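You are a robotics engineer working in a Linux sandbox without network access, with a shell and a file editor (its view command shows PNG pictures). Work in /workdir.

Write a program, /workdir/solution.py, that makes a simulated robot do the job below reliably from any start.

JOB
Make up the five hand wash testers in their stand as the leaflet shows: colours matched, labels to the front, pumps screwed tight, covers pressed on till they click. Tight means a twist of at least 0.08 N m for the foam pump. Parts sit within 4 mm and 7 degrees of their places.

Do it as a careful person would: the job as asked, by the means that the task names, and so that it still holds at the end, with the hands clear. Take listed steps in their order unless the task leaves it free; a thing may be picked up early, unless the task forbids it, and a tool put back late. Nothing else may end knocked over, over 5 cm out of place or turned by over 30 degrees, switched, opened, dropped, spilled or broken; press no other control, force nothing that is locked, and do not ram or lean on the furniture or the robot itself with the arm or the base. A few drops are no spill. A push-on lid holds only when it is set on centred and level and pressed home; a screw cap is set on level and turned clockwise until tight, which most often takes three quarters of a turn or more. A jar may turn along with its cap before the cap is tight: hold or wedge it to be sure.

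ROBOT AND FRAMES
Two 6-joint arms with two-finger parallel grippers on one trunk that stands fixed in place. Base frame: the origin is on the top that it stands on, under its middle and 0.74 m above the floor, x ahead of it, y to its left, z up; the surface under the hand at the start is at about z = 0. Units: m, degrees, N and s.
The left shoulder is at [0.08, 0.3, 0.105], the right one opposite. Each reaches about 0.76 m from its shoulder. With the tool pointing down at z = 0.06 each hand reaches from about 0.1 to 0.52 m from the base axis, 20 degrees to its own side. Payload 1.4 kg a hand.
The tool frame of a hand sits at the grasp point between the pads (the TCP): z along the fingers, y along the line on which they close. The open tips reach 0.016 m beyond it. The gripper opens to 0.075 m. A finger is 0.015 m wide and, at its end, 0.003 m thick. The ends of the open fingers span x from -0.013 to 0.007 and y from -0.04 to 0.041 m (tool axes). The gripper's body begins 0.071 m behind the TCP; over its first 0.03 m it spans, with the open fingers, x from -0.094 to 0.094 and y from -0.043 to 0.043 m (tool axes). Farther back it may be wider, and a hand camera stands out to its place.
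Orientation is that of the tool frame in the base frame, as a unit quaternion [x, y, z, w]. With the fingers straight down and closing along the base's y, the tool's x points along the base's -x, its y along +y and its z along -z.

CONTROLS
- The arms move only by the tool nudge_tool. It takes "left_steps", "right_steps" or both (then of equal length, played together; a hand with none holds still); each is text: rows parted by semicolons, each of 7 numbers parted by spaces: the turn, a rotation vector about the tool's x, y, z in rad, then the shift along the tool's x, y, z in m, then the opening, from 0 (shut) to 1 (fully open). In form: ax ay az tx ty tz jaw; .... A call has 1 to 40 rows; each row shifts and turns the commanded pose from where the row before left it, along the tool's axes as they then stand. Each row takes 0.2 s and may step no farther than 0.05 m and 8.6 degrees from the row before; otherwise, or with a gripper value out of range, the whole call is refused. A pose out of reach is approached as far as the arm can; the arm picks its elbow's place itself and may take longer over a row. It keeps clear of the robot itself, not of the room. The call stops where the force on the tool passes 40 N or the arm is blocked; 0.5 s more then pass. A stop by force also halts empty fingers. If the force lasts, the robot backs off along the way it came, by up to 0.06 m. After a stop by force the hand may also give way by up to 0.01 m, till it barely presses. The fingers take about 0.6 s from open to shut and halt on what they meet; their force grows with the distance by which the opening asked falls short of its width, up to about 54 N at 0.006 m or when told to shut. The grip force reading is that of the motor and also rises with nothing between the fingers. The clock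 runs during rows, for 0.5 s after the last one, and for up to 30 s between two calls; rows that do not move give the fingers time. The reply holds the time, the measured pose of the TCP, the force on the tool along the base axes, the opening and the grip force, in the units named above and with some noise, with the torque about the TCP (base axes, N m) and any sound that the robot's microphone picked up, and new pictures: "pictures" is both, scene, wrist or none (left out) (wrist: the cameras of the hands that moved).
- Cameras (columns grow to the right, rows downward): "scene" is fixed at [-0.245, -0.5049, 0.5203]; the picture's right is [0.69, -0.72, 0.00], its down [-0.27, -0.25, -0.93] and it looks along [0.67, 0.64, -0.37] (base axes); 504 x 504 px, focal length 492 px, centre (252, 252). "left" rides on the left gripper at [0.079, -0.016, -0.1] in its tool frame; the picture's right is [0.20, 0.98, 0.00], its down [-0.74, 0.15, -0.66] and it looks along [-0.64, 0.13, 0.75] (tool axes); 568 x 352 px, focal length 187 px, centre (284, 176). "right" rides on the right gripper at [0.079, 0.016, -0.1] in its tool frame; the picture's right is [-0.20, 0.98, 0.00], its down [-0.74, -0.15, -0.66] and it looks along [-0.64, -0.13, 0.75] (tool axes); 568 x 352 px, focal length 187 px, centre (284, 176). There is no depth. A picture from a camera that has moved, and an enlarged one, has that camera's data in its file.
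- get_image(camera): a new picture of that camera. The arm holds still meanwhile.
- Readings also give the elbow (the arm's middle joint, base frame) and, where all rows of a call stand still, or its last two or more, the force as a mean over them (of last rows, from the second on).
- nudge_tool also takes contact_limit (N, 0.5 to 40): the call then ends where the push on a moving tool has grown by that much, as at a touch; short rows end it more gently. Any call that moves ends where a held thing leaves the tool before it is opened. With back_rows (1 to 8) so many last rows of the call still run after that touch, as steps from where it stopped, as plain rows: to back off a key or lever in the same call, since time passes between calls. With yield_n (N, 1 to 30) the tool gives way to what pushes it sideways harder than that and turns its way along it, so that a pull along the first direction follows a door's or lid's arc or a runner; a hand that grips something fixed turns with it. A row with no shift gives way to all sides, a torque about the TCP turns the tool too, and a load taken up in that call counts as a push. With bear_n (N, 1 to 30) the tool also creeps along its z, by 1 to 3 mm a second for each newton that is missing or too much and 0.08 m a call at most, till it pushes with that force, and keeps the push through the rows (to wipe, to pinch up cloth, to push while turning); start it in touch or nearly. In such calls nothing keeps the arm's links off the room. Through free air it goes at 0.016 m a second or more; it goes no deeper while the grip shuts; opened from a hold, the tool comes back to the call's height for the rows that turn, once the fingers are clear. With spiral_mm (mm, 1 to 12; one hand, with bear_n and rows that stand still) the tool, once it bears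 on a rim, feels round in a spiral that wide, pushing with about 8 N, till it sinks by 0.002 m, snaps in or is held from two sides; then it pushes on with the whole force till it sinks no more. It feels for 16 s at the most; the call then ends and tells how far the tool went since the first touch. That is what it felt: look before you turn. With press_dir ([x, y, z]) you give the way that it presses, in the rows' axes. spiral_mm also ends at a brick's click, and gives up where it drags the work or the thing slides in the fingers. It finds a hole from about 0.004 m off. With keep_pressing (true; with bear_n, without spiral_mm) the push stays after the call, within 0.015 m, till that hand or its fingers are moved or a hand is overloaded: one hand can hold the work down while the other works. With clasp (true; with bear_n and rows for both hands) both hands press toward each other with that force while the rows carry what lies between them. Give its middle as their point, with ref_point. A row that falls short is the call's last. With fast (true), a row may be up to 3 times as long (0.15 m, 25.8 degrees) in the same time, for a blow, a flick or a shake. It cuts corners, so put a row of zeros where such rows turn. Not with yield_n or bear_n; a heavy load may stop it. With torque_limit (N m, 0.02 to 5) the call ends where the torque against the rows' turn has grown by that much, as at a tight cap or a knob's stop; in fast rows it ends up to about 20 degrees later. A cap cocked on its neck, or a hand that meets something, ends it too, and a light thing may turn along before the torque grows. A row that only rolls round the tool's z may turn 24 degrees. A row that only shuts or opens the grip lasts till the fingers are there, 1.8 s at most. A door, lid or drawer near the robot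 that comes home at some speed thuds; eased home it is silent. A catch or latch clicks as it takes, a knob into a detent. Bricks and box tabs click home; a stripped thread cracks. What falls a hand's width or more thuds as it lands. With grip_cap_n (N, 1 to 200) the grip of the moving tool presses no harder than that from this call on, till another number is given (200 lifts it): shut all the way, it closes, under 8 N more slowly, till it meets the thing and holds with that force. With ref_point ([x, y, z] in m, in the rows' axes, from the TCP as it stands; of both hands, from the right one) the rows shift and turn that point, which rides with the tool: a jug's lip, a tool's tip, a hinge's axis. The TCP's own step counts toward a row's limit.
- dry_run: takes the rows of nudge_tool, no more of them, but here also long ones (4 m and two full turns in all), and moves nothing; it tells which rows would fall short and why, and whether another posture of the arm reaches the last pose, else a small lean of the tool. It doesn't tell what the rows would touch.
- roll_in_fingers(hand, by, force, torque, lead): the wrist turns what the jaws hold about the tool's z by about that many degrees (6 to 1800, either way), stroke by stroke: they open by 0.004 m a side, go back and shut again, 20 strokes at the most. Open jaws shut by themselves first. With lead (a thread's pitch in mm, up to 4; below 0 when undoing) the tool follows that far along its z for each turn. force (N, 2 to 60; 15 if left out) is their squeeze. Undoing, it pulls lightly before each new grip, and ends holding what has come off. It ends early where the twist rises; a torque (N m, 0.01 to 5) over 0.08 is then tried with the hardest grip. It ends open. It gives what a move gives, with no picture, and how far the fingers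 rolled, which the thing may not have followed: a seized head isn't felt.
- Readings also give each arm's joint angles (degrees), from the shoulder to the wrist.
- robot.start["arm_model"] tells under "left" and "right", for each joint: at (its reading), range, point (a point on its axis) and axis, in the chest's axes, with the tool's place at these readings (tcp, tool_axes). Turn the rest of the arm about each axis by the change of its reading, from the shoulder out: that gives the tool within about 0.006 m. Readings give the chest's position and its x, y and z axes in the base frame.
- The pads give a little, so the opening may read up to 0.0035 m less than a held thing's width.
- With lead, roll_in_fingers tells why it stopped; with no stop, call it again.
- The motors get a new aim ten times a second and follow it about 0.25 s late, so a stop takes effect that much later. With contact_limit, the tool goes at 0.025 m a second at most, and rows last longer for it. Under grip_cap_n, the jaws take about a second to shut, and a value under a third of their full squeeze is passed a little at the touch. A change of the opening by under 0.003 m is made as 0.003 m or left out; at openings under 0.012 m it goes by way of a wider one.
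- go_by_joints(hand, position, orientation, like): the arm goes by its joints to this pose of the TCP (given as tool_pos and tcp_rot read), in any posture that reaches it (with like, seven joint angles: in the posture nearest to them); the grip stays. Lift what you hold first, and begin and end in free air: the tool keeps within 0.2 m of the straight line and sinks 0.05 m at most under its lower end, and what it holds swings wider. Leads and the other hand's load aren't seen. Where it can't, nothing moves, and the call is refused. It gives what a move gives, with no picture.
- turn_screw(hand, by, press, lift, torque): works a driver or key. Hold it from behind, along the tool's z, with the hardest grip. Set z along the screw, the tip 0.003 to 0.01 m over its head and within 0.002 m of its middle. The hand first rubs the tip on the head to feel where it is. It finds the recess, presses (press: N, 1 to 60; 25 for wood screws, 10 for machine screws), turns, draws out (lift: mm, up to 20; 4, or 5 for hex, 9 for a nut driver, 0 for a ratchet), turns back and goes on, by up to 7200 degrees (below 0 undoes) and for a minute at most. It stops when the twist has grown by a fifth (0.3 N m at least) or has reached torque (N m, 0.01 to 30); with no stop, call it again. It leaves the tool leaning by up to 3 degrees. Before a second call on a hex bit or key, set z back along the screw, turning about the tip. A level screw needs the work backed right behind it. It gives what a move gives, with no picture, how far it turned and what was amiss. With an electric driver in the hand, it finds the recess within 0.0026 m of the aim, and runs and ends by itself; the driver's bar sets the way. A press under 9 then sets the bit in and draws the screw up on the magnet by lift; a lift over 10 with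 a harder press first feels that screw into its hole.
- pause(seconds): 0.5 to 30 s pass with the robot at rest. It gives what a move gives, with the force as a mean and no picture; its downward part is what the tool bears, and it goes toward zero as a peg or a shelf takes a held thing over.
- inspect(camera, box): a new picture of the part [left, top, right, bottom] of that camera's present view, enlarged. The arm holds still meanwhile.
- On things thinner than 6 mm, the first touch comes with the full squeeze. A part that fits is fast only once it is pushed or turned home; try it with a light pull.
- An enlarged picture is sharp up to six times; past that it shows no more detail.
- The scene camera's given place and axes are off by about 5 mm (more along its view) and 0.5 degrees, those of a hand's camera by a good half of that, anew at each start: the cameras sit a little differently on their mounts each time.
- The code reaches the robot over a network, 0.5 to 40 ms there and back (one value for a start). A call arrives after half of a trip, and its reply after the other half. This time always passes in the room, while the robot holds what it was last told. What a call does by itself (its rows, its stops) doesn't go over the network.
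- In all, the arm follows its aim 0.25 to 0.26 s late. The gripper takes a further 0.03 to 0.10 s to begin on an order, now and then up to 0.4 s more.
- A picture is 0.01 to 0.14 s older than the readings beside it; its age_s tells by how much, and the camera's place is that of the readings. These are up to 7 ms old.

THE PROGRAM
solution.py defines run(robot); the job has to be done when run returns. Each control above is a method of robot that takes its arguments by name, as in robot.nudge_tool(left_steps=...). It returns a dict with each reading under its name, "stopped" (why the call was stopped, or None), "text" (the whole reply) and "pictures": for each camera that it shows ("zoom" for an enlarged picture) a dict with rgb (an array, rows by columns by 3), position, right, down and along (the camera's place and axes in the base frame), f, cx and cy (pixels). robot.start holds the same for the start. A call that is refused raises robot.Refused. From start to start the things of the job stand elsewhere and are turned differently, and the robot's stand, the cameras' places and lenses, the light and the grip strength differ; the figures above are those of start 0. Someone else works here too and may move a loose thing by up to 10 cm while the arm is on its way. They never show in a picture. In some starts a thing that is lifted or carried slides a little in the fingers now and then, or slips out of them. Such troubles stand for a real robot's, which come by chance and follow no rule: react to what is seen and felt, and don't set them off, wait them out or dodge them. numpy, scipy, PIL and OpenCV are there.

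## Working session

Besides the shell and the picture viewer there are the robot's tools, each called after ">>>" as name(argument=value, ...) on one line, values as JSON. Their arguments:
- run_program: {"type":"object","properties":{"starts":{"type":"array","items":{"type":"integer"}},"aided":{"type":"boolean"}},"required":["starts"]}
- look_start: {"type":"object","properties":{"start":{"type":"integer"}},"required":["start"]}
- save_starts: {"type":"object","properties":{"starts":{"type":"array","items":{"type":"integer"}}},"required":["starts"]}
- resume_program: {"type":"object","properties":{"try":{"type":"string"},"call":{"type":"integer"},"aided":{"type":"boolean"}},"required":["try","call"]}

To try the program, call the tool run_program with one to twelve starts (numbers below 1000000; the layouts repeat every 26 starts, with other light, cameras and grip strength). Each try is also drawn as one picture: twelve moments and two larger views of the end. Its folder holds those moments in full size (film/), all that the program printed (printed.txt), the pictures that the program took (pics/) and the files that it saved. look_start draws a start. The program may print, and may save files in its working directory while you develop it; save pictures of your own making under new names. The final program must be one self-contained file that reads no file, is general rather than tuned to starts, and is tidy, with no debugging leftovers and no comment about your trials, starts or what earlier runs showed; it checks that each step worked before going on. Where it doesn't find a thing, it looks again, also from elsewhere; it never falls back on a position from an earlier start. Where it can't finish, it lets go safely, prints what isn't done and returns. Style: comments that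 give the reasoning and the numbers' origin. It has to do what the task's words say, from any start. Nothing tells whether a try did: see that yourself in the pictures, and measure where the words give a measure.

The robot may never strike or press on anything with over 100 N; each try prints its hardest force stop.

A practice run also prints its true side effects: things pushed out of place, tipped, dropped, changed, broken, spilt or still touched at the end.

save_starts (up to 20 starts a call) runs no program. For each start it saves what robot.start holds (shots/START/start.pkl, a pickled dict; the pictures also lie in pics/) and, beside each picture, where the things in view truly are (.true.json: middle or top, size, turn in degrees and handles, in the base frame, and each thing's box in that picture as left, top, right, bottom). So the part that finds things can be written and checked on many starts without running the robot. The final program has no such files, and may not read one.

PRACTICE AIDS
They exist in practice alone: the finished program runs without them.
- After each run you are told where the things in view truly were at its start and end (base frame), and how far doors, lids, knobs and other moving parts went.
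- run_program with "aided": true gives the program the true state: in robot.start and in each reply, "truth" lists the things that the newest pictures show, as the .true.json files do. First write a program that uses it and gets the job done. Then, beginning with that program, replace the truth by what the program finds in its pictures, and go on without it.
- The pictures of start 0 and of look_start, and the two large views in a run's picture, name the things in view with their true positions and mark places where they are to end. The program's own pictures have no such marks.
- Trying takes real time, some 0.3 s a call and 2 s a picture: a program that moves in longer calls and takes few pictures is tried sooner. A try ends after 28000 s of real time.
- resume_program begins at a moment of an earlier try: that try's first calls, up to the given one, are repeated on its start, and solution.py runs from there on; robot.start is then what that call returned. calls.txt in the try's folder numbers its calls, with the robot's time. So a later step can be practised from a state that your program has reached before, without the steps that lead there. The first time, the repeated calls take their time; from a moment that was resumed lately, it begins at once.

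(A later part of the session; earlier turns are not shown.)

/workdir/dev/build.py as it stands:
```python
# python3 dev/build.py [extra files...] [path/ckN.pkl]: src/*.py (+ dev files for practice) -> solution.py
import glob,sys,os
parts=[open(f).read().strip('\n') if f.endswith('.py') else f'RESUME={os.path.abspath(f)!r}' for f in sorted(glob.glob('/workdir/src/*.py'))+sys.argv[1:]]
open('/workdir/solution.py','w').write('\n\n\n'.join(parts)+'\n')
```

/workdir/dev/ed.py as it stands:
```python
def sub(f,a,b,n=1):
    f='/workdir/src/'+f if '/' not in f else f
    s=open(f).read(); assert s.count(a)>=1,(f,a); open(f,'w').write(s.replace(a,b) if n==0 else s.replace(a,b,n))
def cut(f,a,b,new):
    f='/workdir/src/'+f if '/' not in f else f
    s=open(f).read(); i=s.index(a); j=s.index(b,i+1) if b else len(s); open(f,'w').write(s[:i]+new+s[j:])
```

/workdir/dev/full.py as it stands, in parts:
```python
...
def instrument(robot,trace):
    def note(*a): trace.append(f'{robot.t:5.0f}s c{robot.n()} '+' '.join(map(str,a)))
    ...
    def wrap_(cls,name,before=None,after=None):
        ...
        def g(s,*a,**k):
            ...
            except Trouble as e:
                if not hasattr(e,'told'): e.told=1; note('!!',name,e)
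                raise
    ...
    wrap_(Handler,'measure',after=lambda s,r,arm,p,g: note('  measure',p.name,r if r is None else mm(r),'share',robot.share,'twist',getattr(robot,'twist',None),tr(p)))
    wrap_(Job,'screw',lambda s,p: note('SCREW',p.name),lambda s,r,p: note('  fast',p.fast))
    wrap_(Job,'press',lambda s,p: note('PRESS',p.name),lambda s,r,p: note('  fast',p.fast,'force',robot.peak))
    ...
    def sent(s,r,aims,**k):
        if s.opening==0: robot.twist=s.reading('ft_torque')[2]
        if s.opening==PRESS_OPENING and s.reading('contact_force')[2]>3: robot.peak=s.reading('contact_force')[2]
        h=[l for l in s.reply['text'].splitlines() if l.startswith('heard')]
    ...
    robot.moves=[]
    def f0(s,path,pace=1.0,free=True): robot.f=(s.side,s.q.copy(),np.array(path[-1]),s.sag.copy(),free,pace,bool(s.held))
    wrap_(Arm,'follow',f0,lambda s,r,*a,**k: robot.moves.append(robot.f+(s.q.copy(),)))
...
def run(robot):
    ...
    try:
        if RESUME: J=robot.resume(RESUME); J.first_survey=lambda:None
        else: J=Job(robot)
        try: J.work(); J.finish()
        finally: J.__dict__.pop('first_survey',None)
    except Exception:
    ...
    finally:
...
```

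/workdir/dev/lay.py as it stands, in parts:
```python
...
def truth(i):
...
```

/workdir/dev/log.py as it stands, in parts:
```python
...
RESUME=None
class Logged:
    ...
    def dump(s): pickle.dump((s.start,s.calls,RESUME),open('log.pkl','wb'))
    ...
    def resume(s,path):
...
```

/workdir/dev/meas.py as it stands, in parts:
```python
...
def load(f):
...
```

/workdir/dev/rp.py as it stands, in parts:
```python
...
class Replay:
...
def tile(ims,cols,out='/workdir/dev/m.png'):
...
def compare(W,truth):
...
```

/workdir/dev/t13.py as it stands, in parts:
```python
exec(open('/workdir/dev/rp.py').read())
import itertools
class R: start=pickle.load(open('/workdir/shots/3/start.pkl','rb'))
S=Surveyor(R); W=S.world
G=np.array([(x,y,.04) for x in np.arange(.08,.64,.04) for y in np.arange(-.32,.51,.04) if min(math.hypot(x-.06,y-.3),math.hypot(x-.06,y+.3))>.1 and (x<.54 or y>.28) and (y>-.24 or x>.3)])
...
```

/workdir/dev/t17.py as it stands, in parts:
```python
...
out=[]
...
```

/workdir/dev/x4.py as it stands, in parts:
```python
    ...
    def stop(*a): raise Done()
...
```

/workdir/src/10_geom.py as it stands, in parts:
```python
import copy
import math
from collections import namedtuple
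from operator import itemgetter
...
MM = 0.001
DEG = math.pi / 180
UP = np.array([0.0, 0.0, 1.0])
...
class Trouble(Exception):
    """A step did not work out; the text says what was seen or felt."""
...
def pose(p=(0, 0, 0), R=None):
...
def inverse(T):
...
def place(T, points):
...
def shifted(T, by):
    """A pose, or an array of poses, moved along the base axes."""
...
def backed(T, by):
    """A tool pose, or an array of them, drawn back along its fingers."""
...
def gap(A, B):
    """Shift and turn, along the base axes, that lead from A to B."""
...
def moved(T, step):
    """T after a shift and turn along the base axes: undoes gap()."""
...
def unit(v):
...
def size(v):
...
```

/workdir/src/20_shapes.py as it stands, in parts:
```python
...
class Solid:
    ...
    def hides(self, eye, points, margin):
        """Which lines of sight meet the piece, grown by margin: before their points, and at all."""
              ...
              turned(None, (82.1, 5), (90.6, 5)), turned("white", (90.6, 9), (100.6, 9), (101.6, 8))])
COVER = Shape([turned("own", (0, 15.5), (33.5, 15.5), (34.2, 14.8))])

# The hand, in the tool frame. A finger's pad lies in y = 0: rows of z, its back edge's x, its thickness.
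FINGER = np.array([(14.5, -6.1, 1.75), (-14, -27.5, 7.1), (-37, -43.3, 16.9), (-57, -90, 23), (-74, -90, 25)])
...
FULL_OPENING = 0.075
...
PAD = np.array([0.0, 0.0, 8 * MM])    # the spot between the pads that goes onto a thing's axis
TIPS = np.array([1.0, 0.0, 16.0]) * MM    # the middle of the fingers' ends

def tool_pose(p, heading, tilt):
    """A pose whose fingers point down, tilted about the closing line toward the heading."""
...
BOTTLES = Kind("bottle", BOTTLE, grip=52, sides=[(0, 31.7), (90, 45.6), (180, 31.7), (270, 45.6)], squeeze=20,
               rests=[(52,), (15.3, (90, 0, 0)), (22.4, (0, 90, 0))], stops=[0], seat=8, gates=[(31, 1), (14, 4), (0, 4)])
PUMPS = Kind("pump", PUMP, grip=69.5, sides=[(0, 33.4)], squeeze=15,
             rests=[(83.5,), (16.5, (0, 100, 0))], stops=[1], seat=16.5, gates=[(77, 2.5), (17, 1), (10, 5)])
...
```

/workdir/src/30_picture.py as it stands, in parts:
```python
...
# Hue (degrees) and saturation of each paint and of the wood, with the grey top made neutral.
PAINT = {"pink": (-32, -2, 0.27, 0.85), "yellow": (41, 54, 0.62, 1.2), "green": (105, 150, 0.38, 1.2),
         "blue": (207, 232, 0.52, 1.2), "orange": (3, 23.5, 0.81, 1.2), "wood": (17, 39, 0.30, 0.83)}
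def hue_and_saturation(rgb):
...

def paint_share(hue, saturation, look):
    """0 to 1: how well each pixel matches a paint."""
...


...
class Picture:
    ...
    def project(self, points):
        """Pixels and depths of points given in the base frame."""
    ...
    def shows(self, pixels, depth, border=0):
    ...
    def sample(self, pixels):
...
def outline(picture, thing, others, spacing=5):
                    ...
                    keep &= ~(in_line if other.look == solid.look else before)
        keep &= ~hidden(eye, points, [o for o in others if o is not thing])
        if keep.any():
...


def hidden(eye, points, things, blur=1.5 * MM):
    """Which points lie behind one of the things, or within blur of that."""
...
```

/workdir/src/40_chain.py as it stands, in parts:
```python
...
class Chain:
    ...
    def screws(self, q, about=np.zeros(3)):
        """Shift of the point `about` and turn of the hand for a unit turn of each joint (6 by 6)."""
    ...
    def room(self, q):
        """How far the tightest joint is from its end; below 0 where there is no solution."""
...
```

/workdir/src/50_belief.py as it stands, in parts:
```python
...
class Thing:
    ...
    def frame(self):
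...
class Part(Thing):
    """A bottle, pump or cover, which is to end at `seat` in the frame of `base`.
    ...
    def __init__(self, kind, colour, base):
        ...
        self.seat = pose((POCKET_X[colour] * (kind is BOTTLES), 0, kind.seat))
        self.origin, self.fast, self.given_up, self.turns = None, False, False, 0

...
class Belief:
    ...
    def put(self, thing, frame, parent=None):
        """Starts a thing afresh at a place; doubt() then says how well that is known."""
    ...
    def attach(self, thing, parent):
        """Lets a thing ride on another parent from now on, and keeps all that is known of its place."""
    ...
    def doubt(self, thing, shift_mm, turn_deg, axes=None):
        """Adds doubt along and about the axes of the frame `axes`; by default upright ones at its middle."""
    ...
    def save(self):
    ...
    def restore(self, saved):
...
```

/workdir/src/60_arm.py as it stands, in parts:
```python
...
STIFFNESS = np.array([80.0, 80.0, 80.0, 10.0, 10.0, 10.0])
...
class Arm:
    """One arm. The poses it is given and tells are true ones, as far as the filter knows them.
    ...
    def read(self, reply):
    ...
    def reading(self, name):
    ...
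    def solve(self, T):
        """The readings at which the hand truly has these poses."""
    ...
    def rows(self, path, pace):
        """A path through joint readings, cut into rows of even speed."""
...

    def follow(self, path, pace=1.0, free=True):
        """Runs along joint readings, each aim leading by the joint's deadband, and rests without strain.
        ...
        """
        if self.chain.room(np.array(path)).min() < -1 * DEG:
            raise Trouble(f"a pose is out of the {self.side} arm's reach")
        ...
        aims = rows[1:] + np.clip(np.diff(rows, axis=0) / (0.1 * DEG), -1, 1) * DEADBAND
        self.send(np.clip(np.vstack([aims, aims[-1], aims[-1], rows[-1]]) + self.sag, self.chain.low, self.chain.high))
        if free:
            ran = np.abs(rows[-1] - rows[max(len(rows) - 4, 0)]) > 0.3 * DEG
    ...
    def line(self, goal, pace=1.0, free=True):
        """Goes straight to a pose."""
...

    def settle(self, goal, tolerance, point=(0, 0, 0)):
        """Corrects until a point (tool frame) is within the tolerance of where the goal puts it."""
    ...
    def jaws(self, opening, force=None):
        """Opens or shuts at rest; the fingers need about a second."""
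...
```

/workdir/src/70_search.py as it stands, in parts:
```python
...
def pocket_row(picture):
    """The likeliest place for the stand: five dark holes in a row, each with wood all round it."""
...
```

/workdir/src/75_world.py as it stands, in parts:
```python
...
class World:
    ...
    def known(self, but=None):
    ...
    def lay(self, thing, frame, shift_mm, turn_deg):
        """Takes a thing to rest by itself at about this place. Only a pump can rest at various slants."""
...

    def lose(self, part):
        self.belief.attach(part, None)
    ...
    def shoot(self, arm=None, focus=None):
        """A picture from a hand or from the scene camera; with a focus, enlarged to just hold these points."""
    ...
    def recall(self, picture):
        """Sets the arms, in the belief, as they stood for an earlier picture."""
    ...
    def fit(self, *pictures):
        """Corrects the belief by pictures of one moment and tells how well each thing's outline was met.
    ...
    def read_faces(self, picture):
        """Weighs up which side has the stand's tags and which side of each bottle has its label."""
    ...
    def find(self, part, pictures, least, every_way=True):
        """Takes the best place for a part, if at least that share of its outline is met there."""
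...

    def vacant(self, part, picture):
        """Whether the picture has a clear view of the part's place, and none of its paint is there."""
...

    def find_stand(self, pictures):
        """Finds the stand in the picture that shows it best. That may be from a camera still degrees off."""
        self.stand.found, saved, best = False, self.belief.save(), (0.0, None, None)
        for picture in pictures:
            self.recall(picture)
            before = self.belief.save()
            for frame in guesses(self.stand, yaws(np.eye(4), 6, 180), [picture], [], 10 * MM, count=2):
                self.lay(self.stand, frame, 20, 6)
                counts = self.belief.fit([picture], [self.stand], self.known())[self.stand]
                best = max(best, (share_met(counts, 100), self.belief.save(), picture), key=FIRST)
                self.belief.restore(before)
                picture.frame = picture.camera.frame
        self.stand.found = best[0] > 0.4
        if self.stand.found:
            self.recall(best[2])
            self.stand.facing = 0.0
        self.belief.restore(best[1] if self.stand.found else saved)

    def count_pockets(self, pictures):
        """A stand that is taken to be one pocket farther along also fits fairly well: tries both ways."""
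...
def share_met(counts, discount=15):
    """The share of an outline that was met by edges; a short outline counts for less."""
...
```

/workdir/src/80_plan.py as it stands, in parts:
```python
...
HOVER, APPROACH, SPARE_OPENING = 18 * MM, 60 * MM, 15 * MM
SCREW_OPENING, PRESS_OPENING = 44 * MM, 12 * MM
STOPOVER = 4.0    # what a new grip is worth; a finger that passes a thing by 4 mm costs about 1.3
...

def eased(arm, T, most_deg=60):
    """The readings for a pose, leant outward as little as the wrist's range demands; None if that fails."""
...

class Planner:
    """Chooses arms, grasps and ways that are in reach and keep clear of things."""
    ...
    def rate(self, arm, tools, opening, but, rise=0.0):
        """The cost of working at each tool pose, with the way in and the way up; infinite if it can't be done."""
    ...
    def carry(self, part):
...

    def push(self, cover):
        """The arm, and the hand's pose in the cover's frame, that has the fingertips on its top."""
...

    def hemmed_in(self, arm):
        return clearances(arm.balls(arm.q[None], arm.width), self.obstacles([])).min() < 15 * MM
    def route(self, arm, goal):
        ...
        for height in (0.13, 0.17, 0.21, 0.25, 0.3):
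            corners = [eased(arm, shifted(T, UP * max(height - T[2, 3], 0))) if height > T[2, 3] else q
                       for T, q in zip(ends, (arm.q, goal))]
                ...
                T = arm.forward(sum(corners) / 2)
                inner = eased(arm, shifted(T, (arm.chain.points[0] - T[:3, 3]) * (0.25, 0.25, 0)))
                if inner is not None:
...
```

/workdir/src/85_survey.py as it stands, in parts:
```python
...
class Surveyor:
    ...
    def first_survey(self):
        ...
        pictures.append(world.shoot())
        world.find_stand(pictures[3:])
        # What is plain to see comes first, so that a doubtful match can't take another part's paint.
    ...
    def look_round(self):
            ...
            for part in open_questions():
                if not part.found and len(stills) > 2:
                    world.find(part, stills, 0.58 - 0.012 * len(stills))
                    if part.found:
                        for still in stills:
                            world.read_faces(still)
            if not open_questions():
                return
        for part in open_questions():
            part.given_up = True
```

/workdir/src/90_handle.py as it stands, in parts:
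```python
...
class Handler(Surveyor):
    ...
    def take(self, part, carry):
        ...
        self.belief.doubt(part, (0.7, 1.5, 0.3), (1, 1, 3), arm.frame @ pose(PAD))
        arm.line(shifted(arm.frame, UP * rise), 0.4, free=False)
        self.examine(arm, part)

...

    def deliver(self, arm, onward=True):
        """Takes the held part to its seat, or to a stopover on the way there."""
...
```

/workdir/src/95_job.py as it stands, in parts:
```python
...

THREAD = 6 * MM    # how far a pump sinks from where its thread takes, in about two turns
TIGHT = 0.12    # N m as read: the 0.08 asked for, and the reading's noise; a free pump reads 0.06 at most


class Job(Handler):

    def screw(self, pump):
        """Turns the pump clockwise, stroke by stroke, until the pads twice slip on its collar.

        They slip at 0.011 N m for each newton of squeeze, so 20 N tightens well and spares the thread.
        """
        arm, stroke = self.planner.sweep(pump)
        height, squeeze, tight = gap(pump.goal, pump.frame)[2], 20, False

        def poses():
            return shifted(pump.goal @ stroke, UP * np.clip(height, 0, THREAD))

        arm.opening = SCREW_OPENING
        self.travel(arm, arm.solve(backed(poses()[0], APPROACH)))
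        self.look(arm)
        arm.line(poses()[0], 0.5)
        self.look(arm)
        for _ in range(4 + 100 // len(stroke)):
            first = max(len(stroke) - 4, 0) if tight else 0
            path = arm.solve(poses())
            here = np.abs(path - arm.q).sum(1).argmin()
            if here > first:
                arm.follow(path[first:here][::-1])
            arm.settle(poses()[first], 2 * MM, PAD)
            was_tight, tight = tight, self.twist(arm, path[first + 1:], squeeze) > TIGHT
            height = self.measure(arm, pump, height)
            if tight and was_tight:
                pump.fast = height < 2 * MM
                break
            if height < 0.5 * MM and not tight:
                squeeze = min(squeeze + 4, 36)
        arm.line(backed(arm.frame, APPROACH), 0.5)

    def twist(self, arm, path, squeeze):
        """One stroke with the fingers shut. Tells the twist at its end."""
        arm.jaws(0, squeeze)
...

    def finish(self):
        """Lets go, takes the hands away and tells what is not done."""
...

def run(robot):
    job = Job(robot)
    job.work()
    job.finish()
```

View /workdir/dev/m.png

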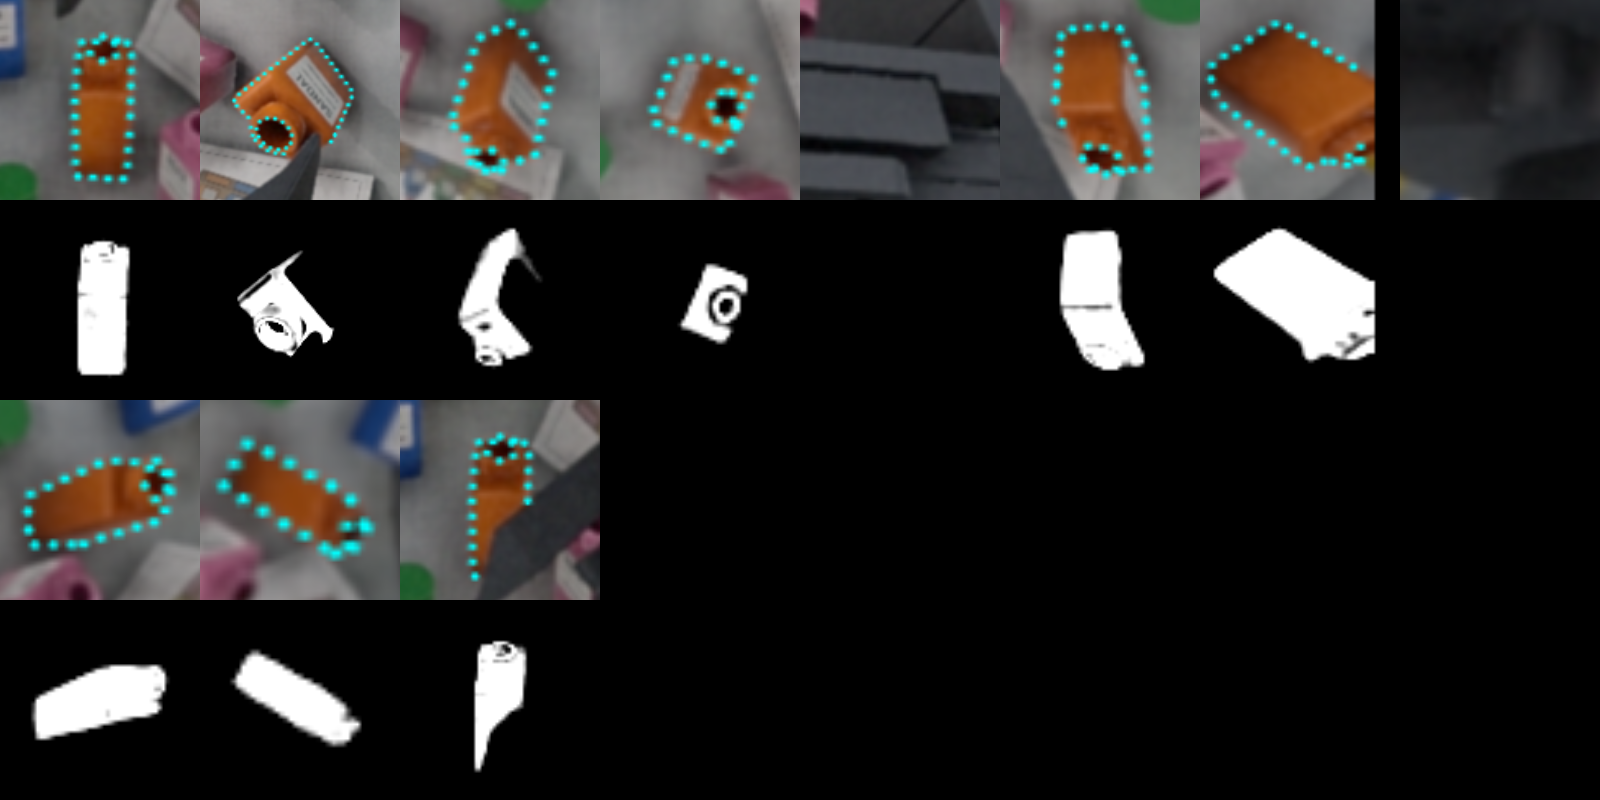

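```bash
cd /workdir && python3 - <<'E'
import sys; sys.path.insert(0,'/workdir/dev')
from ed import *
cut('75_world.py','    def find_stand(','    def count_pockets(','''    def find_stand(self, pictures):
        """Finds the stand in the picture that shows it best. That may be from a camera still degrees off."""
        saved, best = self.belief.save(), (0.0, None, None)
        for picture in pictures:
            self.recall(picture)
            before = self.belief.save()
            self.lay(self.stand, pocket_row(picture), 15, 5)
            counts = self.belief.fit([picture], [self.stand], self.known())[self.stand]
            best = max(best, (share_met(counts, 100), self.belief.save(), picture), key=FIRST)
            self.belief.restore(before)
        self.stand.found, self.stand.facing = best[0] > 0.4, 0.0
        if self.stand.found:
            self.recall(best[2])
        self.belief.restore(best[1] if self.stand.found else saved)

''')
sub('85_survey.py','world.find_stand(pictures[3:])','world.find_stand(pictures[:1] + pictures[3:])')
E
cat > dev/t19.py <<'E'
exec(open('/workdir/dev/rp.py').read())
from lay import truth
ims=[]
for d in sys.argv[1:]:
    R=Replay(d); S=Surveyor(R); W=S.world; t=time.time()
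    try: st=S.first_survey()
    except End: print(d,'short'); continue
    print(d,'%.0fs'%(time.time()-t),compare(W,truth(int(d.split('start')[1])%26)))
    data={}
    for p in st:
        for nm,things in (('wood',[W.stand]),('rack',[W.rack]),('orange',[W.bottles[4],W.covers[4]])):
            for t in things:
                if not t.found: continue
                s=t.shape.solids[-1 if nm=='rack' else 0]; rng=np.random.default_rng(0); u=rng.uniform(-.8,.8,(3000,3)); k=rng.integers(0,3,3000); u[np.arange(3000),k]=np.sign(u[np.arange(3000),k])*(.7 if t.shape is COVER else 1)
                X=place(t.frame,s.centre+u*s.half); px,dep=p.project(X); ok=p.shows(px,dep,3)&~hidden(p.frame[:3,3],X,W.known(t)+p.screens,.005)
                if ok.any(): data.setdefault((nm,p.camera is W.camera and 's' or 'l' if p.camera is W.camera or p.camera is W.arms[0].lens else 'r'),[]).append(p.sample(px[ok][None])[0])
    pickle.dump(data,open(f'/workdir/dev/col_{d.split("start")[1]}.pkl','wb'))
E
python3 dev/t19.py runs/023_start15 runs/014_start0 runs/014_start13 runs/014_start6 2>&1 | grep -v skip & python3 dev/t19.py runs/023_start22 runs/014_start23 runs/014_start25 2>&1 | grep -v skip; wait
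```

```text
runs/023_start22 30s gauge 0,-0,-0.0 median 1.0 bad ['orange bottle:yaw-175'] missing []
runs/014_start23 24s gauge -0,-0,0.0 median 0.8 bad ['orange bottle:yaw180'] missing []
runs/014_start25 28s gauge -0,-2,0.0 median 1.0 bad [] missing []
runs/023_start15 29s gauge 0,1,0.0 median 1.2 bad ['yellow pump:7mm', 'pink bottle:yaw-4'] missing []
runs/014_start0 22s gauge 0,-2,0.2 median 0.9 bad ['yellow pump:6mm'] missing []
runs/014_start13 25s gauge -1,-1,0.1 median 1.1 bad ['green pump:7mm'] missing []
runs/014_start6 39s gauge 0,2,0.1 median 1.1 bad [] missing []
```

```bash
cd /workdir && cat > dev/t20.py <<'E'
exec(open('/workdir/dev/rp.py').read())
ims=[]
for f in sorted(glob.glob('dev/col_*.pkl')):
    D=pickle.load(open(f,'rb')); im=np.zeros((260,400,3),np.float32)
    for (nm,cam),v in D.items():
        v=np.concatenate(v); h,s=hue_and_saturation(v[None]); ok=v.max(1)>22
        H=np.histogram2d(s[0][ok],h[0][ok],[260,400],[[0,1.04],[0,40]])[0]; H=cv2.GaussianBlur(H,(0,0),1); im[...,{'orange':2,'wood':1,'rack':0}[nm]]+=H/len(v)*3000
    im=np.uint8(np.clip(im,0,1)**.6*255)
    for x in range(0,400,50): im[:,x]=70
    for y in range(0,260,25): im[y]=70
    cv2.putText(im,f[8:-4],(5,20),0,.6,(255,255,255)); ims.append(im[::1])
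tile(ims,4)
E
python3 dev/t20.py
```

```text
(no output)
```

View /workdir/dev/m.png

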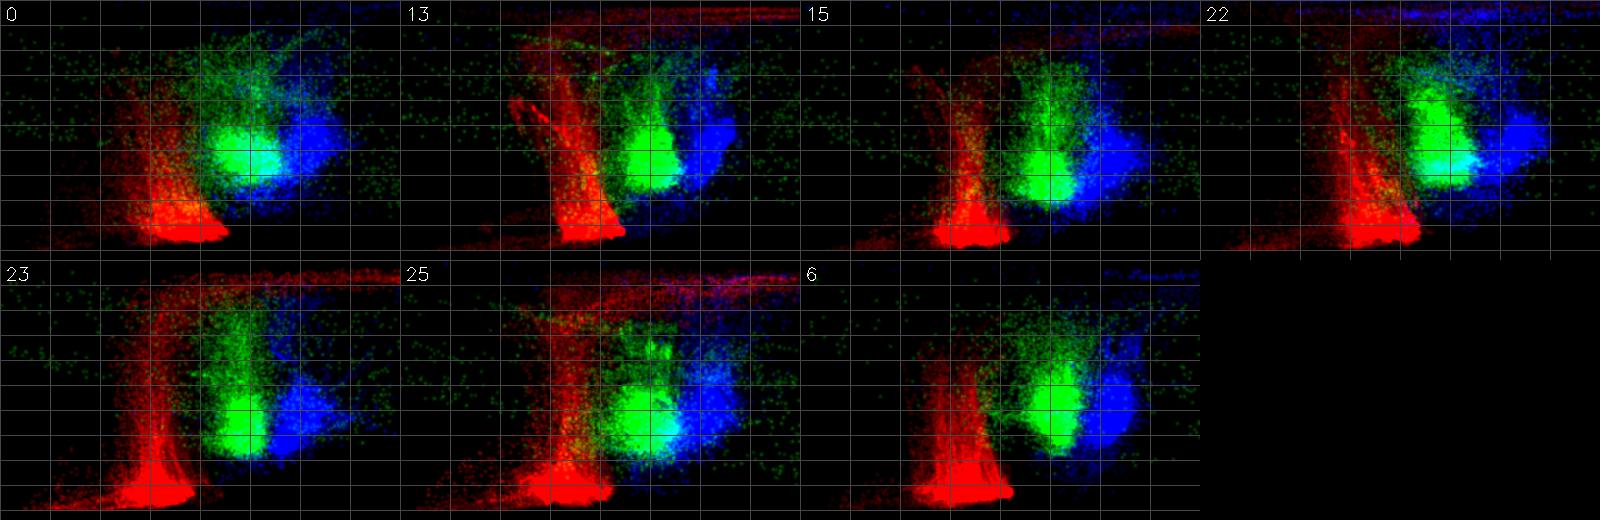

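```bash
cd /workdir && python3 - <<'E'
import sys; sys.path.insert(0,'/workdir/dev')
from ed import *
# ---- paints
cut('30_picture.py','PAINT = {','def paint_share','''PAINT = {"pink": (-30, 0, 0.27, 0.85), "yellow": (41, 55, 0.62, 1.2), "green": (105, 152, 0.38, 1.2),
         "blue": (207, 234, 0.52, 1.2), "orange": (3, 23.3, 0.5, 1.2), "wood": (22, 41, 0.30, 0.86)}


def hue_and_saturation(rgb):
    hsv = cv2.cvtColor(np.ascontiguousarray(rgb, np.float32), cv2.COLOR_RGB2HSV)
    # Gloss makes orange paler and a little redder. The slant in the hue keeps it apart from the wood.
    hue = (hsv[..., 0] + 60) % 360 - 60 + 7 * (0.9 - hsv[..., 1])
    # Grain makes near-black pixels look colourful, so their saturation is faded out.
    return hue, hsv[..., 1] * np.clip((hsv[..., 2] - 6) / 10, 0, 1)


''')
sub('30_picture.py','''keep &= ~hidden(eye, points, [o for o in others if o is not thing])''','''keep &= ~hidden(eye, points, [o for o in others if o is not thing], look)''')
cut('30_picture.py','def hidden(',None,'''def hidden(eye, points, things, paint=None):
    """Which points lie behind one of the things, or nearly. A paint's edge is also lost before that paint."""
    result, blur = np.zeros(len(points), bool), 1.5 * MM
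    rays = points - eye
    rays /= np.linalg.norm(rays, axis=1, keepdims=True)
    for thing in things:
        to_middle = place(thing.frame, thing.shape.middle) - eye
        near = to_middle @ to_middle - np.maximum(rays @ to_middle, 0) ** 2 < (thing.shape.radius + blur) ** 2
        if near.any():
            back = inverse(thing.frame)
            own_eye, own_points = place(back, eye), place(back, points[near])
            for solid in thing.shape.solids:
                before, in_line = solid.hides(own_eye, own_points, blur)
                result[near] |= in_line if solid.look == "own" and thing.colour == paint else before
    return result
''')
# ---- arm
sub('60_arm.py','def follow(self, path, pace=1.0, free=True):','def follow(self, path, pace=1.0, free=True, **options):')
sub('60_arm.py','''        self.send(np.clip(np.vstack([aims, aims[-1], aims[-1], rows[-1]]) + self.sag, self.chain.low, self.chain.high))
''','''        aims = np.vstack([aims, aims[-1], aims[-1], rows[-1]]) + self.sag
        self.send(np.clip(aims, self.chain.low, self.chain.high), **options)
''')
sub('60_arm.py','''    def settle(''','''    def eased(self, T, room=3 * DEG):
        """The readings for a pose, leant outward as little as the wrist's range demands; None if that fails."""
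        outward = unit((T[:3, 3] - self.chain.points[0]) * (1, 1, 0))
        q = self.solve(np.array([moved(T, np.r_[0, 0, 0, np.cross(outward, UP) * a * DEG]) for a in range(0, 61, 2)]))
        q[:, 5] = np.clip(q[:, 5], self.chain.low[5] + room, self.chain.high[5] - room)
        good = self.chain.room(q) > 0.99 * room
        return q[good.argmax()] if good.any() else None

    def retreat(self, step, pace=0.5):
        """Shifts the hand out of a tight spot, as far and as straight as the arm allows."""
        path = [self.eased(shifted(self.frame, step * share), 0.5 * DEG) for share in np.linspace(0, 1, 7)[1:]]
        self.follow([self.q] + [q for q in path if q is not None], pace, free=False)

    def back_off(self, distance):
        self.retreat(-distance * self.frame[:3, 2])

    def settle(''')
sub('60_arm.py','''        if self.chain.room(np.array(path)).min() < -1 * DEG:''','''        if self.chain.room(np.array(path)).min() < min(self.chain.room(self.q), 0) - 1 * DEG:''')
cut('80_plan.py','def eased(','class Planner','')
sub('80_plan.py','eased(arm, shifted(T, UP','arm.eased(shifted(T, UP')
sub('80_plan.py','eased(arm, shifted(T, (','arm.eased(shifted(T, (')
sub('85_survey.py','eased(arm, ','arm.eased(',0)
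# ---- planner
sub('80_plan.py','''SCREW_OPENING, PRESS_OPENING = 44 * MM, 12 * MM''','''SCREW_OPENING = 44 * MM''')
cut('80_plan.py','    def push(','    def hemmed_in','''    def push(self, cover, shunned):
        """The arm, and the hand's pose in the cover's frame, that has the shut fingers on the middle of its top.

        Pressed off its middle, a cover tips and does not click; a tilted hand touches with a known corner.
        Poses near the shunned ones are avoided.
        """
        tips = np.array([tool_pose(COVER_TOP, 0, tilt * DEG) @ pose(-TIP_CORNERS[int(tilt > 0)]) for tilt in (-30, -20, -10, 10, 20, 30)])
        tips = (cover.kind.spins[:, None] @ tips).reshape(-1, 4, 4)
        cost = np.array([self.rate(arm, cover.goal @ tips, 0.0, [cover]) for arm in self.world.arms])
        for pose_tried in shunned:
            cost += 2 * np.maximum(tips[:, :3, 0] @ pose_tried[:3, 0], 0)
        if np.isinf(cost.min()):
            raise Trouble(f"no hand can press the {cover.name}")
        a, k = np.unravel_index(cost.argmin(), cost.shape)
        return self.world.arms[a], tips[k]

''')
sub('20_shapes.py','''TIPS = np.array([1.0, 0.0, 16.0]) * MM    # the middle of the fingers' ends''','''TIP_CORNERS = np.array([(-5.0, 0.0, 16.0), (7.0, 0.0, 16.0)]) * MM    # of the shut fingers' end''')
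sub('20_shapes.py','''(34.2, 14.8))])
''','''(34.2, 14.8))])
COVER_TOP = UP * COVER.high[2]
''')
sub('50_belief.py','''self.origin, self.fast, self.given_up, self.turns = None, False, False, 0''','''self.origin, self.fast, self.given_up, self.moves, self.fastenings = None, False, False, 0, 0''')
# ---- world
sub('75_world.py','''    def lose(self, part):''','''    def stack(self, part, height):
        """Takes a part to stand on its base, about this high over its seat. A loose pump can lean 10 degrees."""
        self.belief.put(part, shifted(part.goal, UP * height), part.base)
        lean = 5 if part.kind is PUMPS else 2
        self.belief.doubt(part, (0.6, 0.6, 3), (lean, lean, 0) if part.kind.round else (0.7, 0.7, 1.5))
        part.found = True

    def lose(self, part):''')
sub('75_world.py','''    def vacant(''','''    def find_on_base(self, part, pictures):
        """A part that was lost near its seat may well have fallen into it."""
        for height in part.kind.gates[-1, 0] * np.array([1, 0.4]):
            saved = self.belief.save()
            self.stack(part, height)
            if share_met(self.belief.fit(pictures, [part], self.known())[part]) > 0.45:
                part.facing = 0.0
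                return
            self.belief.restore(saved)
            part.found = False

    def vacant(''')
sub('85_survey.py','''                if not part.found and len(stills) > 2:
                    world.find(part, stills, 0.58 - 0.012 * len(stills))
                    if part.found:
                        for still in stills:
                            world.read_faces(still)
''','''                if not part.found and len(stills) > 2:
                    if part.moves:
                        world.find_on_base(part, stills)
                    if not part.found:
                        world.find(part, stills, 0.58 - 0.012 * len(stills))
                    if part.found:
                        for still in stills:
                            world.read_faces(still)
''')
sub('85_survey.py','''        world.find_stand(pictures[:1] + pictures[3:])
''','''        world.find_stand(pictures[:1] + pictures[3:])
        for arm, view in itertools.product(self.arms, MORE_LOOKOUTS):
            if not world.stand.found:
                self.travel(arm, lookout(arm, *view))
                pictures.append(world.shoot(arm))
                world.find_stand(pictures[-1:])
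        if not world.stand.found:
            raise Trouble("the stand is not to be seen")
''')
sub('10_geom.py','import math\n','import itertools\nimport math\n')
# ---- handler
cut('90_handle.py','    def deliver(',None,'''    def deliver(self, arm, tries=4):
        """Takes the held part to its seat, or to a stopover on the way there; failing that, back."""
        part = arm.held
        for left in range(tries, -1, -1):
            home, frame = self.planner.destination(arm, onward=left > 0)
            spin, rise, in_hand = inverse(part.goal) @ frame, self.planner.rise(part, frame), part.state
            self.travel(arm, arm.solve(self.hold_at(arm, frame, rise)))
            self.look(arm)
            self.examine(arm, part)
            if left and self.has_slid(part, in_hand):
                continue
            if not home:
                return self.put_down(arm, frame, rise)
            if all(self.pass_gate(arm, spin, *gate) for gate in part.kind.gates):
                part.fast = "snap" in arm.sounds
                self.let_go(arm, part.base)
                return self.measure(arm, part, min(part.state[2, 3] - part.seat[2, 3], part.kind.gates[-1, 0]))
            arm.retreat(UP * (rise - gap(part.goal, part.frame)[2]), 0.3)
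            self.examine(arm, part)

    def has_slid(self, part, before):
        """Whether the part has moved so far in the hand that the plan for it no longer holds."""
        change = gap(before @ pose(part.kind.grip), part.state @ pose(part.kind.grip))
        return size(change[:3]) > 4 * MM or size(change[3:]) > 5 * DEG

    def put_down(self, arm, frame, rise):
        part = arm.held
        arm.settle(self.hold_at(arm, frame, rise), 2.5 * MM)
        arm.line(self.hold_at(arm, frame, 0), 0.3, free=False)
        self.let_go(arm, None)
        self.world.lay(part, frame, 2, 4)
        self.look(arm, part)

    def pass_gate(self, arm, spin, height, tolerance):
        """Lines the held part up at a height over its seat. False if it is caught higher up."""
        part, in_hand = arm.held, arm.held.state
        for attempt in range(6):
            arm.line(self.hold_at(arm, part.goal @ spin, height), 0.25, free=height == part.kind.gates[0, 0])
            self.examine(arm, part)
            miss = gap(part.goal @ spin, part.frame)
            if miss[2] > height + 5 * MM or self.has_slid(part, in_hand):
                return False
            # The joints move in jerks of a millimetre or so: what is nearly good will do after some tries.
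            if size(miss[:2]) + 0.02 * size(miss[3:]) < tolerance + attempt * 0.25 * MM:
                break
        return True

    def let_go(self, arm, parent):
        part, arm.held = arm.held, None
        self.belief.attach(part, parent)
        arm.jaws(min(arm.width + SPARE_OPENING, FULL_OPENING))
        arm.back_off(APPROACH)

    def measure(self, arm, part, guess):
        """How high a part stands over its seat. It counts as lost if it is not seen there."""
        self.world.stack(part, guess)
        if self.examine(arm, part) < 0.25:
            self.world.lose(part)
            raise Trouble(f"the {part.name} is not in its place")
        return gap(part.goal, part.frame)[2]
''')
sub('90_handle.py','''        arm.line(shifted(arm.frame, UP * rise), 0.4, free=False)
        self.examine''','''        arm.retreat(UP * rise, 0.4)
        self.examine''')
# ---- job
cut('95_job.py','THREAD =','    def finish(','''THREAD = 6 * MM    # how far a pump sinks from where its thread takes, in about two turns
TIGHT = 0.14    # N m: the 0.08 asked for, with a margin for the joints' friction


class Job(Handler):

    def screw(self, pump):
        """Turns the pump clockwise until it is down on the neck and has withstood two strokes in a row.

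        The pads slip at 0.01 to 0.02 N m for each newton of squeeze, so 18 N tightens and spares the thread.
        """
        arm, sweep = self.planner.sweep(pump)
        height, squeeze, withstood = gap(pump.goal, pump.frame)[2], 12 + 6 * pump.fastenings, 0

        def poses():
            return shifted(pump.goal @ sweep, UP * np.clip(height, 0, THREAD))

        arm.opening = SCREW_OPENING
        self.travel(arm, arm.solve(backed(poses()[0], APPROACH)))
        self.look(arm)
        arm.line(poses()[0], 0.5)
        self.look(arm)
        for _ in range(4 + 80 // len(sweep)):
            withstood = withstood + 1 if self.stroke(arm, poses(), squeeze) else 0
            height = self.measure(arm, pump, height)
            if withstood == 2:
                pump.fast = height < THREAD / 2
                if pump.fast:
                    break
                # It binds while still high, so it is cocked: a stroke backward lets it drop level.
                self.stroke(arm, poses()[::-1], squeeze + 6)
                withstood = 0
        arm.back_off(APPROACH)

    def stroke(self, arm, poses, squeeze):
        """Goes open to the first pose and shut through the rest. True if the twist stopped that."""
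        path = arm.solve(poses)
        here = np.abs(path - arm.q).sum(1).argmin()
        if here:
            arm.follow(path[here - 1::-1])
        arm.settle(poses[0], 2 * MM, PAD)
        arm.jaws(0, squeeze)
        try:
            arm.follow(path[1:], free=False, torque_limit=TIGHT)
        except Stopped:
            pass
        withstood = "torque" in (arm.reply["stopped"] or "")
        arm.jaws(SCREW_OPENING)
        return withstood

    def press(self, cover):
        """Presses on the cover's top, harder step by step, until it is heard to click."""
        arm, tips = self.planner.push(cover, cover.pushes)
        cover.pushes.append(tips)
        corner = place(inverse(tips), COVER_TOP)

        def over(height):
            return shifted(cover.goal @ tips, UP * height)

        arm.opening, arm.sounds = 0.0, ""
        self.travel(arm, arm.solve(backed(over(0), APPROACH / 2)))
        self.look(arm)
        arm.line(over(6 * MM), 0.4)
        self.examine(arm, cover)
        arm.settle(over(6 * MM), 1 * MM, corner)
        # Once the fingers rest on the top, friction keeps them in place. Each joint's aim is then set off
        # by as much as its spring needs for a force straight down; 38 N of that stays under the 40 N stop.
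        arm.line(over(-2 * MM), 0.2, free=False)
        touch = arm.aim
        per_newton = -arm.chain.screws(arm.angles, place(arm.frame, corner) - arm.shift)[2] / STIFFNESS
        for force in (12, 20, 27, 33, 38):
            aim = touch + force * per_newton
            arm.send(np.vstack([np.linspace(arm.aim, aim, 6)[1:], aim]))
            if "snap" in arm.sounds:
                cover.fast = True
                break
        arm.send(np.linspace(arm.aim, touch, 6)[1:])
        arm.back_off(APPROACH / 2)
        self.measure(arm, cover, 0)

    def advance(self, parts):
        """Does the next step for one of the parts: fastens one that is on its base, or moves the easiest."""
        for part in parts:
            if part.placed:
                part.fastenings += 1
                return self.screw(part) if part.kind is PUMPS else self.press(part)
        carries = {part: self.planner.carry(part) for part in parts}
        part = min(parts, key=lambda each: carries[each].cost + each.moves)
        if np.isinf(carries[part].cost):
            # Its place may have been misjudged, so it is searched for anew, but not for ever.
            part.moves += 4
            self.world.lose(part)
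            raise Trouble(f"no hand can bring the {part.name} to its place")
        part.moves += 1
        self.take(part, carries[part])
        self.deliver(carries[part].arm)

    def recover(self, arm):
        """Gets a hand empty and into free air after a step has gone wrong."""
        if arm.held:
            part, arm.held = arm.held, None
            arm.jaws(0)
            if arm.empty:
                self.world.lose(part)
            else:
                arm.held = part
                arm.retreat(UP * self.planner.rise(part, part.frame), 0.4)
                self.examine(arm, part)
                self.deliver(arm, tries=0)
        if self.planner.hemmed_in(arm):
            arm.jaws(max(arm.opening, min(arm.width + SPARE_OPENING, FULL_OPENING)))
            arm.back_off(APPROACH)

    def done(self, part):
        return part.placed and (part.fast or part.kind is BOTTLES)

    def work_through(self, parts):
        """Works until these parts are done or given up."""
        while True:
            self.look_round()
            waiting = [part for part in parts if part.found and not self.done(part)
                       and (part.fastenings < 4 if part.placed else part.moves < 8)
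                       and (part.kind is BOTTLES or self.done(part.base))]
            if not waiting:
                return
            self.advance(waiting)

    def work(self):
        world = self.world
        for _ in range(30):
            try:
                for arm in self.arms:
                    self.recover(arm)
                if not world.stand.found:
                    self.first_survey()
                for parts in (world.bottles, world.pumps, world.covers):
                    self.work_through(parts)
                return
            except (Trouble, world.robot.Refused) as trouble:
                print(trouble)

''')
sub('50_belief.py','''self.origin, self.fast, self.given_up, self.moves, self.fastenings = None, False, False, 0, 0''','''self.origin, self.fast, self.given_up = None, False, False
        self.moves, self.fastenings, self.pushes = 0, 0, []''')
sub('dev/full.py',"s.opening==PRESS_OPENING and","s.opening==0 and not s.held and")
sub('dev/full.py',"def f0(s,path,pace=1.0,free=True)","def f0(s,path,pace=1.0,free=True,**k)")
sub('dev/full.py',"""        if RESUME: J=robot.resume(RESUME); J.first_survey=lambda:None""","""        if RESUME:
            J=robot.resume(RESUME)
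            for p in J.world.parts: p.__dict__={**vars(Part(p.kind,p.colour,p.base)),**p.__dict__}""")
sub('dev/full.py',"""        try: J.work(); J.finish()
        finally: J.__dict__.pop('first_survey',None)""","""        MAIN(J)""")
sub('dev/full.py',"def run(robot):","def MAIN(J): J.work(); J.finish()\ndef run(robot):")
sub('dev/full.py',"    wrap_(Job,'screw'","    wrap_(Job,'stroke',after=lambda s,r,arm,*a: robot.why and note('    stop:',robot.why[:110]),before=lambda s,*a: setattr(robot,'why',''))\n    wrap_(Job,'screw'")
sub('dev/full.py',"""                if not hasattr(e,'told'): e.told=1; note('!!',name,e)""","""                robot.why=str(e)
                if not hasattr(e,'told') and 'torque' not in str(e): e.told=1; note('!!',name,e)""")
E
cat > dev/x9.py <<'E'
def MAIN(J):
    c=J.world.covers[1]; snd=Arm.send
    def send(s,aims,**k):
        snd(s,aims,**k)
        if s.opening==0 and s.reading('contact_force')[2]>1.5: J.world.shoot(None,place(c.frame,COVER.corners*1.5)); J.world.shoot(s,place(c.frame,COVER.corners*1.5))
    Arm.send=send
    for i in range(3):
        J.press(c)
        if c.fast: break
    Arm.send=snd
    J.work(); J.finish()
E
python3 dev/build.py dev/log.py dev/full.py dev/x9.py runs/023_start22/ck960.pkl && python3 dev/t19.py runs/023_start22 runs/014_start23 2>&1 | grep -v skip; python3 dev/t17.py
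```

```text
runs/023_start22 29s gauge 0,-0,-0.0 median 0.9 bad ['orange bottle:yaw4'] missing []
runs/014_start23 30s gauge -0,-0,0.0 median 0.8 bad [] missing []
0:8/7mm 0.45; 1:9/9mm 0.44; 2:4/5mm 0.48; 3:4/3mm 0.55; 4:20/17mm 0.50; 5:6/7mm 0.52; 6:6/4mm 0.56; 7:16/9mm 0.53; 8:5/0mm 0.52; 9:3/6mm 0.33; 10:3/4mm 0.48; 11:2/2mm 0.55; 12:0/3mm 0.52; 13:18/13mm 0.31; 14:7/3mm 0.50; 15:13/2mm 0.47; 16:13/9mm 0.46; 17:11/14mm 0.31; 18:11/9mm 0.41; 19:17/6mm 0.49; 20:12/10mm 0.42; 21:6/7mm 0.49; 22:10/9mm 0.55; 23:11/11mm 0.54; 24:13/7mm 0.51; 25:2/8mm 0.53; 26:2/4mm 0.54; 27:20/8mm 0.45
```

>>> resume_program(try="023_start22", call=960, aided=true)

```text
start 22: the program ran to its end; ended at 1453 s after 79 calls; force stops 0; side effects: none; picture: runs/024_start22/film.png
truly, at the start (base frame, m): tester stand middle [0.202, 0.044, 0.017], turned -80.0 degrees; tester bottle middle [0.41, 0.151, 0.044], turned -102.0 degrees; tester bottle middle [0.479, 0.378, 0.044], turned -34.0 degrees; tester bottle middle [0.314, -0.019, 0.044], turned -49.0 degrees; tester bottle middle [0.4, 0.332, 0.044], turned -34.0 degrees; tester bottle middle [0.406, 0.23, 0.044], turned -135.0 degrees; foam pump middle [0.414, -0.036, 0.065], turned -88.0 degrees; pump cover middle [0.277, 0.29, 0.017], turned 117.0 degrees; foam pump middle [0.418, -0.186, 0.065], turned -38.0 degrees; pump cover middle [0.301, 0.17, 0.017], turned 93.0 degrees; foam pump middle [0.413, 0.014, 0.065], turned 12.0 degrees; pump cover middle [0.332, 0.225, 0.017], turned 107.0 degrees; foam pump middle [0.416, -0.086, 0.065], turned 62.0 degrees; pump cover middle [0.341, 0.094, 0.017], turned -140.0 degrees; foam pump middle [0.417, -0.136, 0.065], turned 112.0 degrees; pump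 cover middle [0.237, 0.392, 0.017], turned 100.0 degrees
truly, at the end (base frame, m): tester stand middle [0.2, 0.045, 0.017], turned -86.0 degrees; tester bottle middle [0.19, 0.197, 0.052], turned -86.0 degrees; tester bottle middle [0.195, 0.121, 0.052], turned -88.0 degrees; tester bottle middle [0.2, 0.045, 0.052], turned -87.0 degrees; tester bottle middle [0.205, -0.032, 0.052], turned -86.0 degrees; tester bottle middle [0.21, -0.106, 0.052], turned -86.0 degrees; foam pump middle [0.19, 0.197, 0.075], turned -84.0 degrees; pump cover middle [0.19, 0.197, 0.116], turned 98.0 degrees; foam pump middle [0.195, 0.121, 0.075], turned 151.0 degrees; pump cover middle [0.195, 0.121, 0.116], turned 79.0 degrees; foam pump middle [0.2, 0.045, 0.075], turned -12.0 degrees; pump cover middle [0.2, 0.045, 0.116], turned 97.0 degrees; foam pump middle [0.206, -0.031, 0.086], turned 93.0 degrees; pump cover middle [0.341, 0.094, 0.017], turned -140.0 degrees; foam pump middle [0.21, -0.106, 0.075], turned 144.0 degrees; pump cover middle [0.21, -0.106, 0.116], turned -159.0 degrees
Not done: blue cover, blue pump
cpu 7 wall 79
```

```bash
cd /workdir && cut -c1-170 runs/024_start22/trace.txt; python3 dev/pf.py runs/024_start22 1-79; ls runs/024_start22/pics | tr '\n' ' ' | sed 's/[0-9a-z_]*.json//g' | cut -c1-400
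```

```text
    0s c960 PRESS yellow cover
 1388s c978    ['heard: snap']
 1392s c986   measure yellow cover -0.8 share 0.91 twist -0.04 true-est [-4.2, -2.7, -1.4] z0.116 yaw79.0 tilt0
 1392s c986   fast True force 21.8
 1392s c986 TAKE orange cover left cost 0.6 tilt 20 lean 0 facing 0.0 [242.3, 396.5, 0.2] true-est [-3.4, -3.5, -0.3] z0.017 yaw114.0 tilt0
 1405s c997   held 30.0 share 0.73 -0.2 0.1 0.2 / -0.6 0.2 -1.6 true-est [-4.7, -4.1, -0.0] z0.037 yaw115.0 tilt1
 1405s c997   to home tilt 20
 1413s c1004   gate 33.0 OK n 1 0.1 0.5 32.5 / -0.2 0.1 -0.1 true-est [-3.4, -1.8, -2.9] z0.147 yaw-163.0 tilt1
 1419s c1013   gate 13.0 OK n 3 0.1 0.2 12.7 / -0.5 0.2 0.0 true-est [-3.6, -2.4, -2.2] z0.128 yaw-163.0 tilt1
 1421s c1016   gate 1.0 OK n 1 -0.2 0.6 1.8 / -0.1 0.2 0.1 true-est [-3.3, -2.1, -2.2] z0.117 yaw-163.0 tilt1
 1425s c1020   measure orange cover 1.0 share 0.72 twist 0.0 true-est [-3.7, -2.0, -1.5] z0.117 yaw-159.0 tilt0
 1425s c1020 PRESS orange cover
 1446s c1034    ['heard: snap']
 1450s c1038   measure orange cover 1.6 share 0.88 twist 0.0 true-est [-3.1, -1.6, -3.2] z0.116 yaw-159.0 tilt0
 1450s c1038   fast True force 16.4
-- 1-79
12 [-2.3  1.  -1.7] F [-0.5  0.5  8.5] T [ 0.  1. -1.] w 0.0 False
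15 [-2.1  1.8 -4. ] F [ 0.7 -0.1 17.6] T [11.  6.  1.] w 0.0 False
18 [-4.3  4.  -8.4] F [-1.1 -0.7 21.8] T [7. 7. 2.] w 0.0 True
73 [-0.8 -0.7 -1.6] F [-0.1  0.8 12.2] T [-6. -1.  2.] w 0.0 False
74 [-1.6 -2.2 -4.7] F [ 0.2  0.1 16.4] T [ 0. -4.  1.] w 0.0 True
 1020_zoom.png  1022_left.png  1024_zoom.png  1025_zoom.png  1033_zoom.png  1034_zoom.png  1036_zoom.png  1037_zoom.png  1039_zoom.png  1040_zoom.png  1043_zoom.png  1044_zoom.png  1045_zoom.png  1046_zoom.png  1048_left.png  1050_left.png  1052_left.png  1056_zoom.png  1057_zoom.png  1059_left.png  1060_zoom.png  1061_zoom.png  1064_zoom.png  1065_zoom.png  1067_zoom.png  1068_zoom.png  1070_zoom
```

```bash
cd /workdir && python3 - <<'E'
import sys; sys.path.insert(0,'/workdir/dev')
from ed import *
sub('95_job.py','''                if not world.stand.found:
                    self.first_survey()
''','')
sub('95_job.py','''    job = Job(robot)
    job.work()
    job.finish()''','''    job = Job(robot)
    try:
        job.first_survey()
        job.work()
    except (Trouble, robot.Refused) as trouble:
        print(trouble)
    job.finish()''')
sub('dev/full.py',"def MAIN(J): J.work(); J.finish()","def MAIN(J):\n    if not RESUME: J.first_survey()\n    J.work(); J.finish()")
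E
python3 dev/build.py dev/log.py dev/full.py
```

```text
(no output)
```

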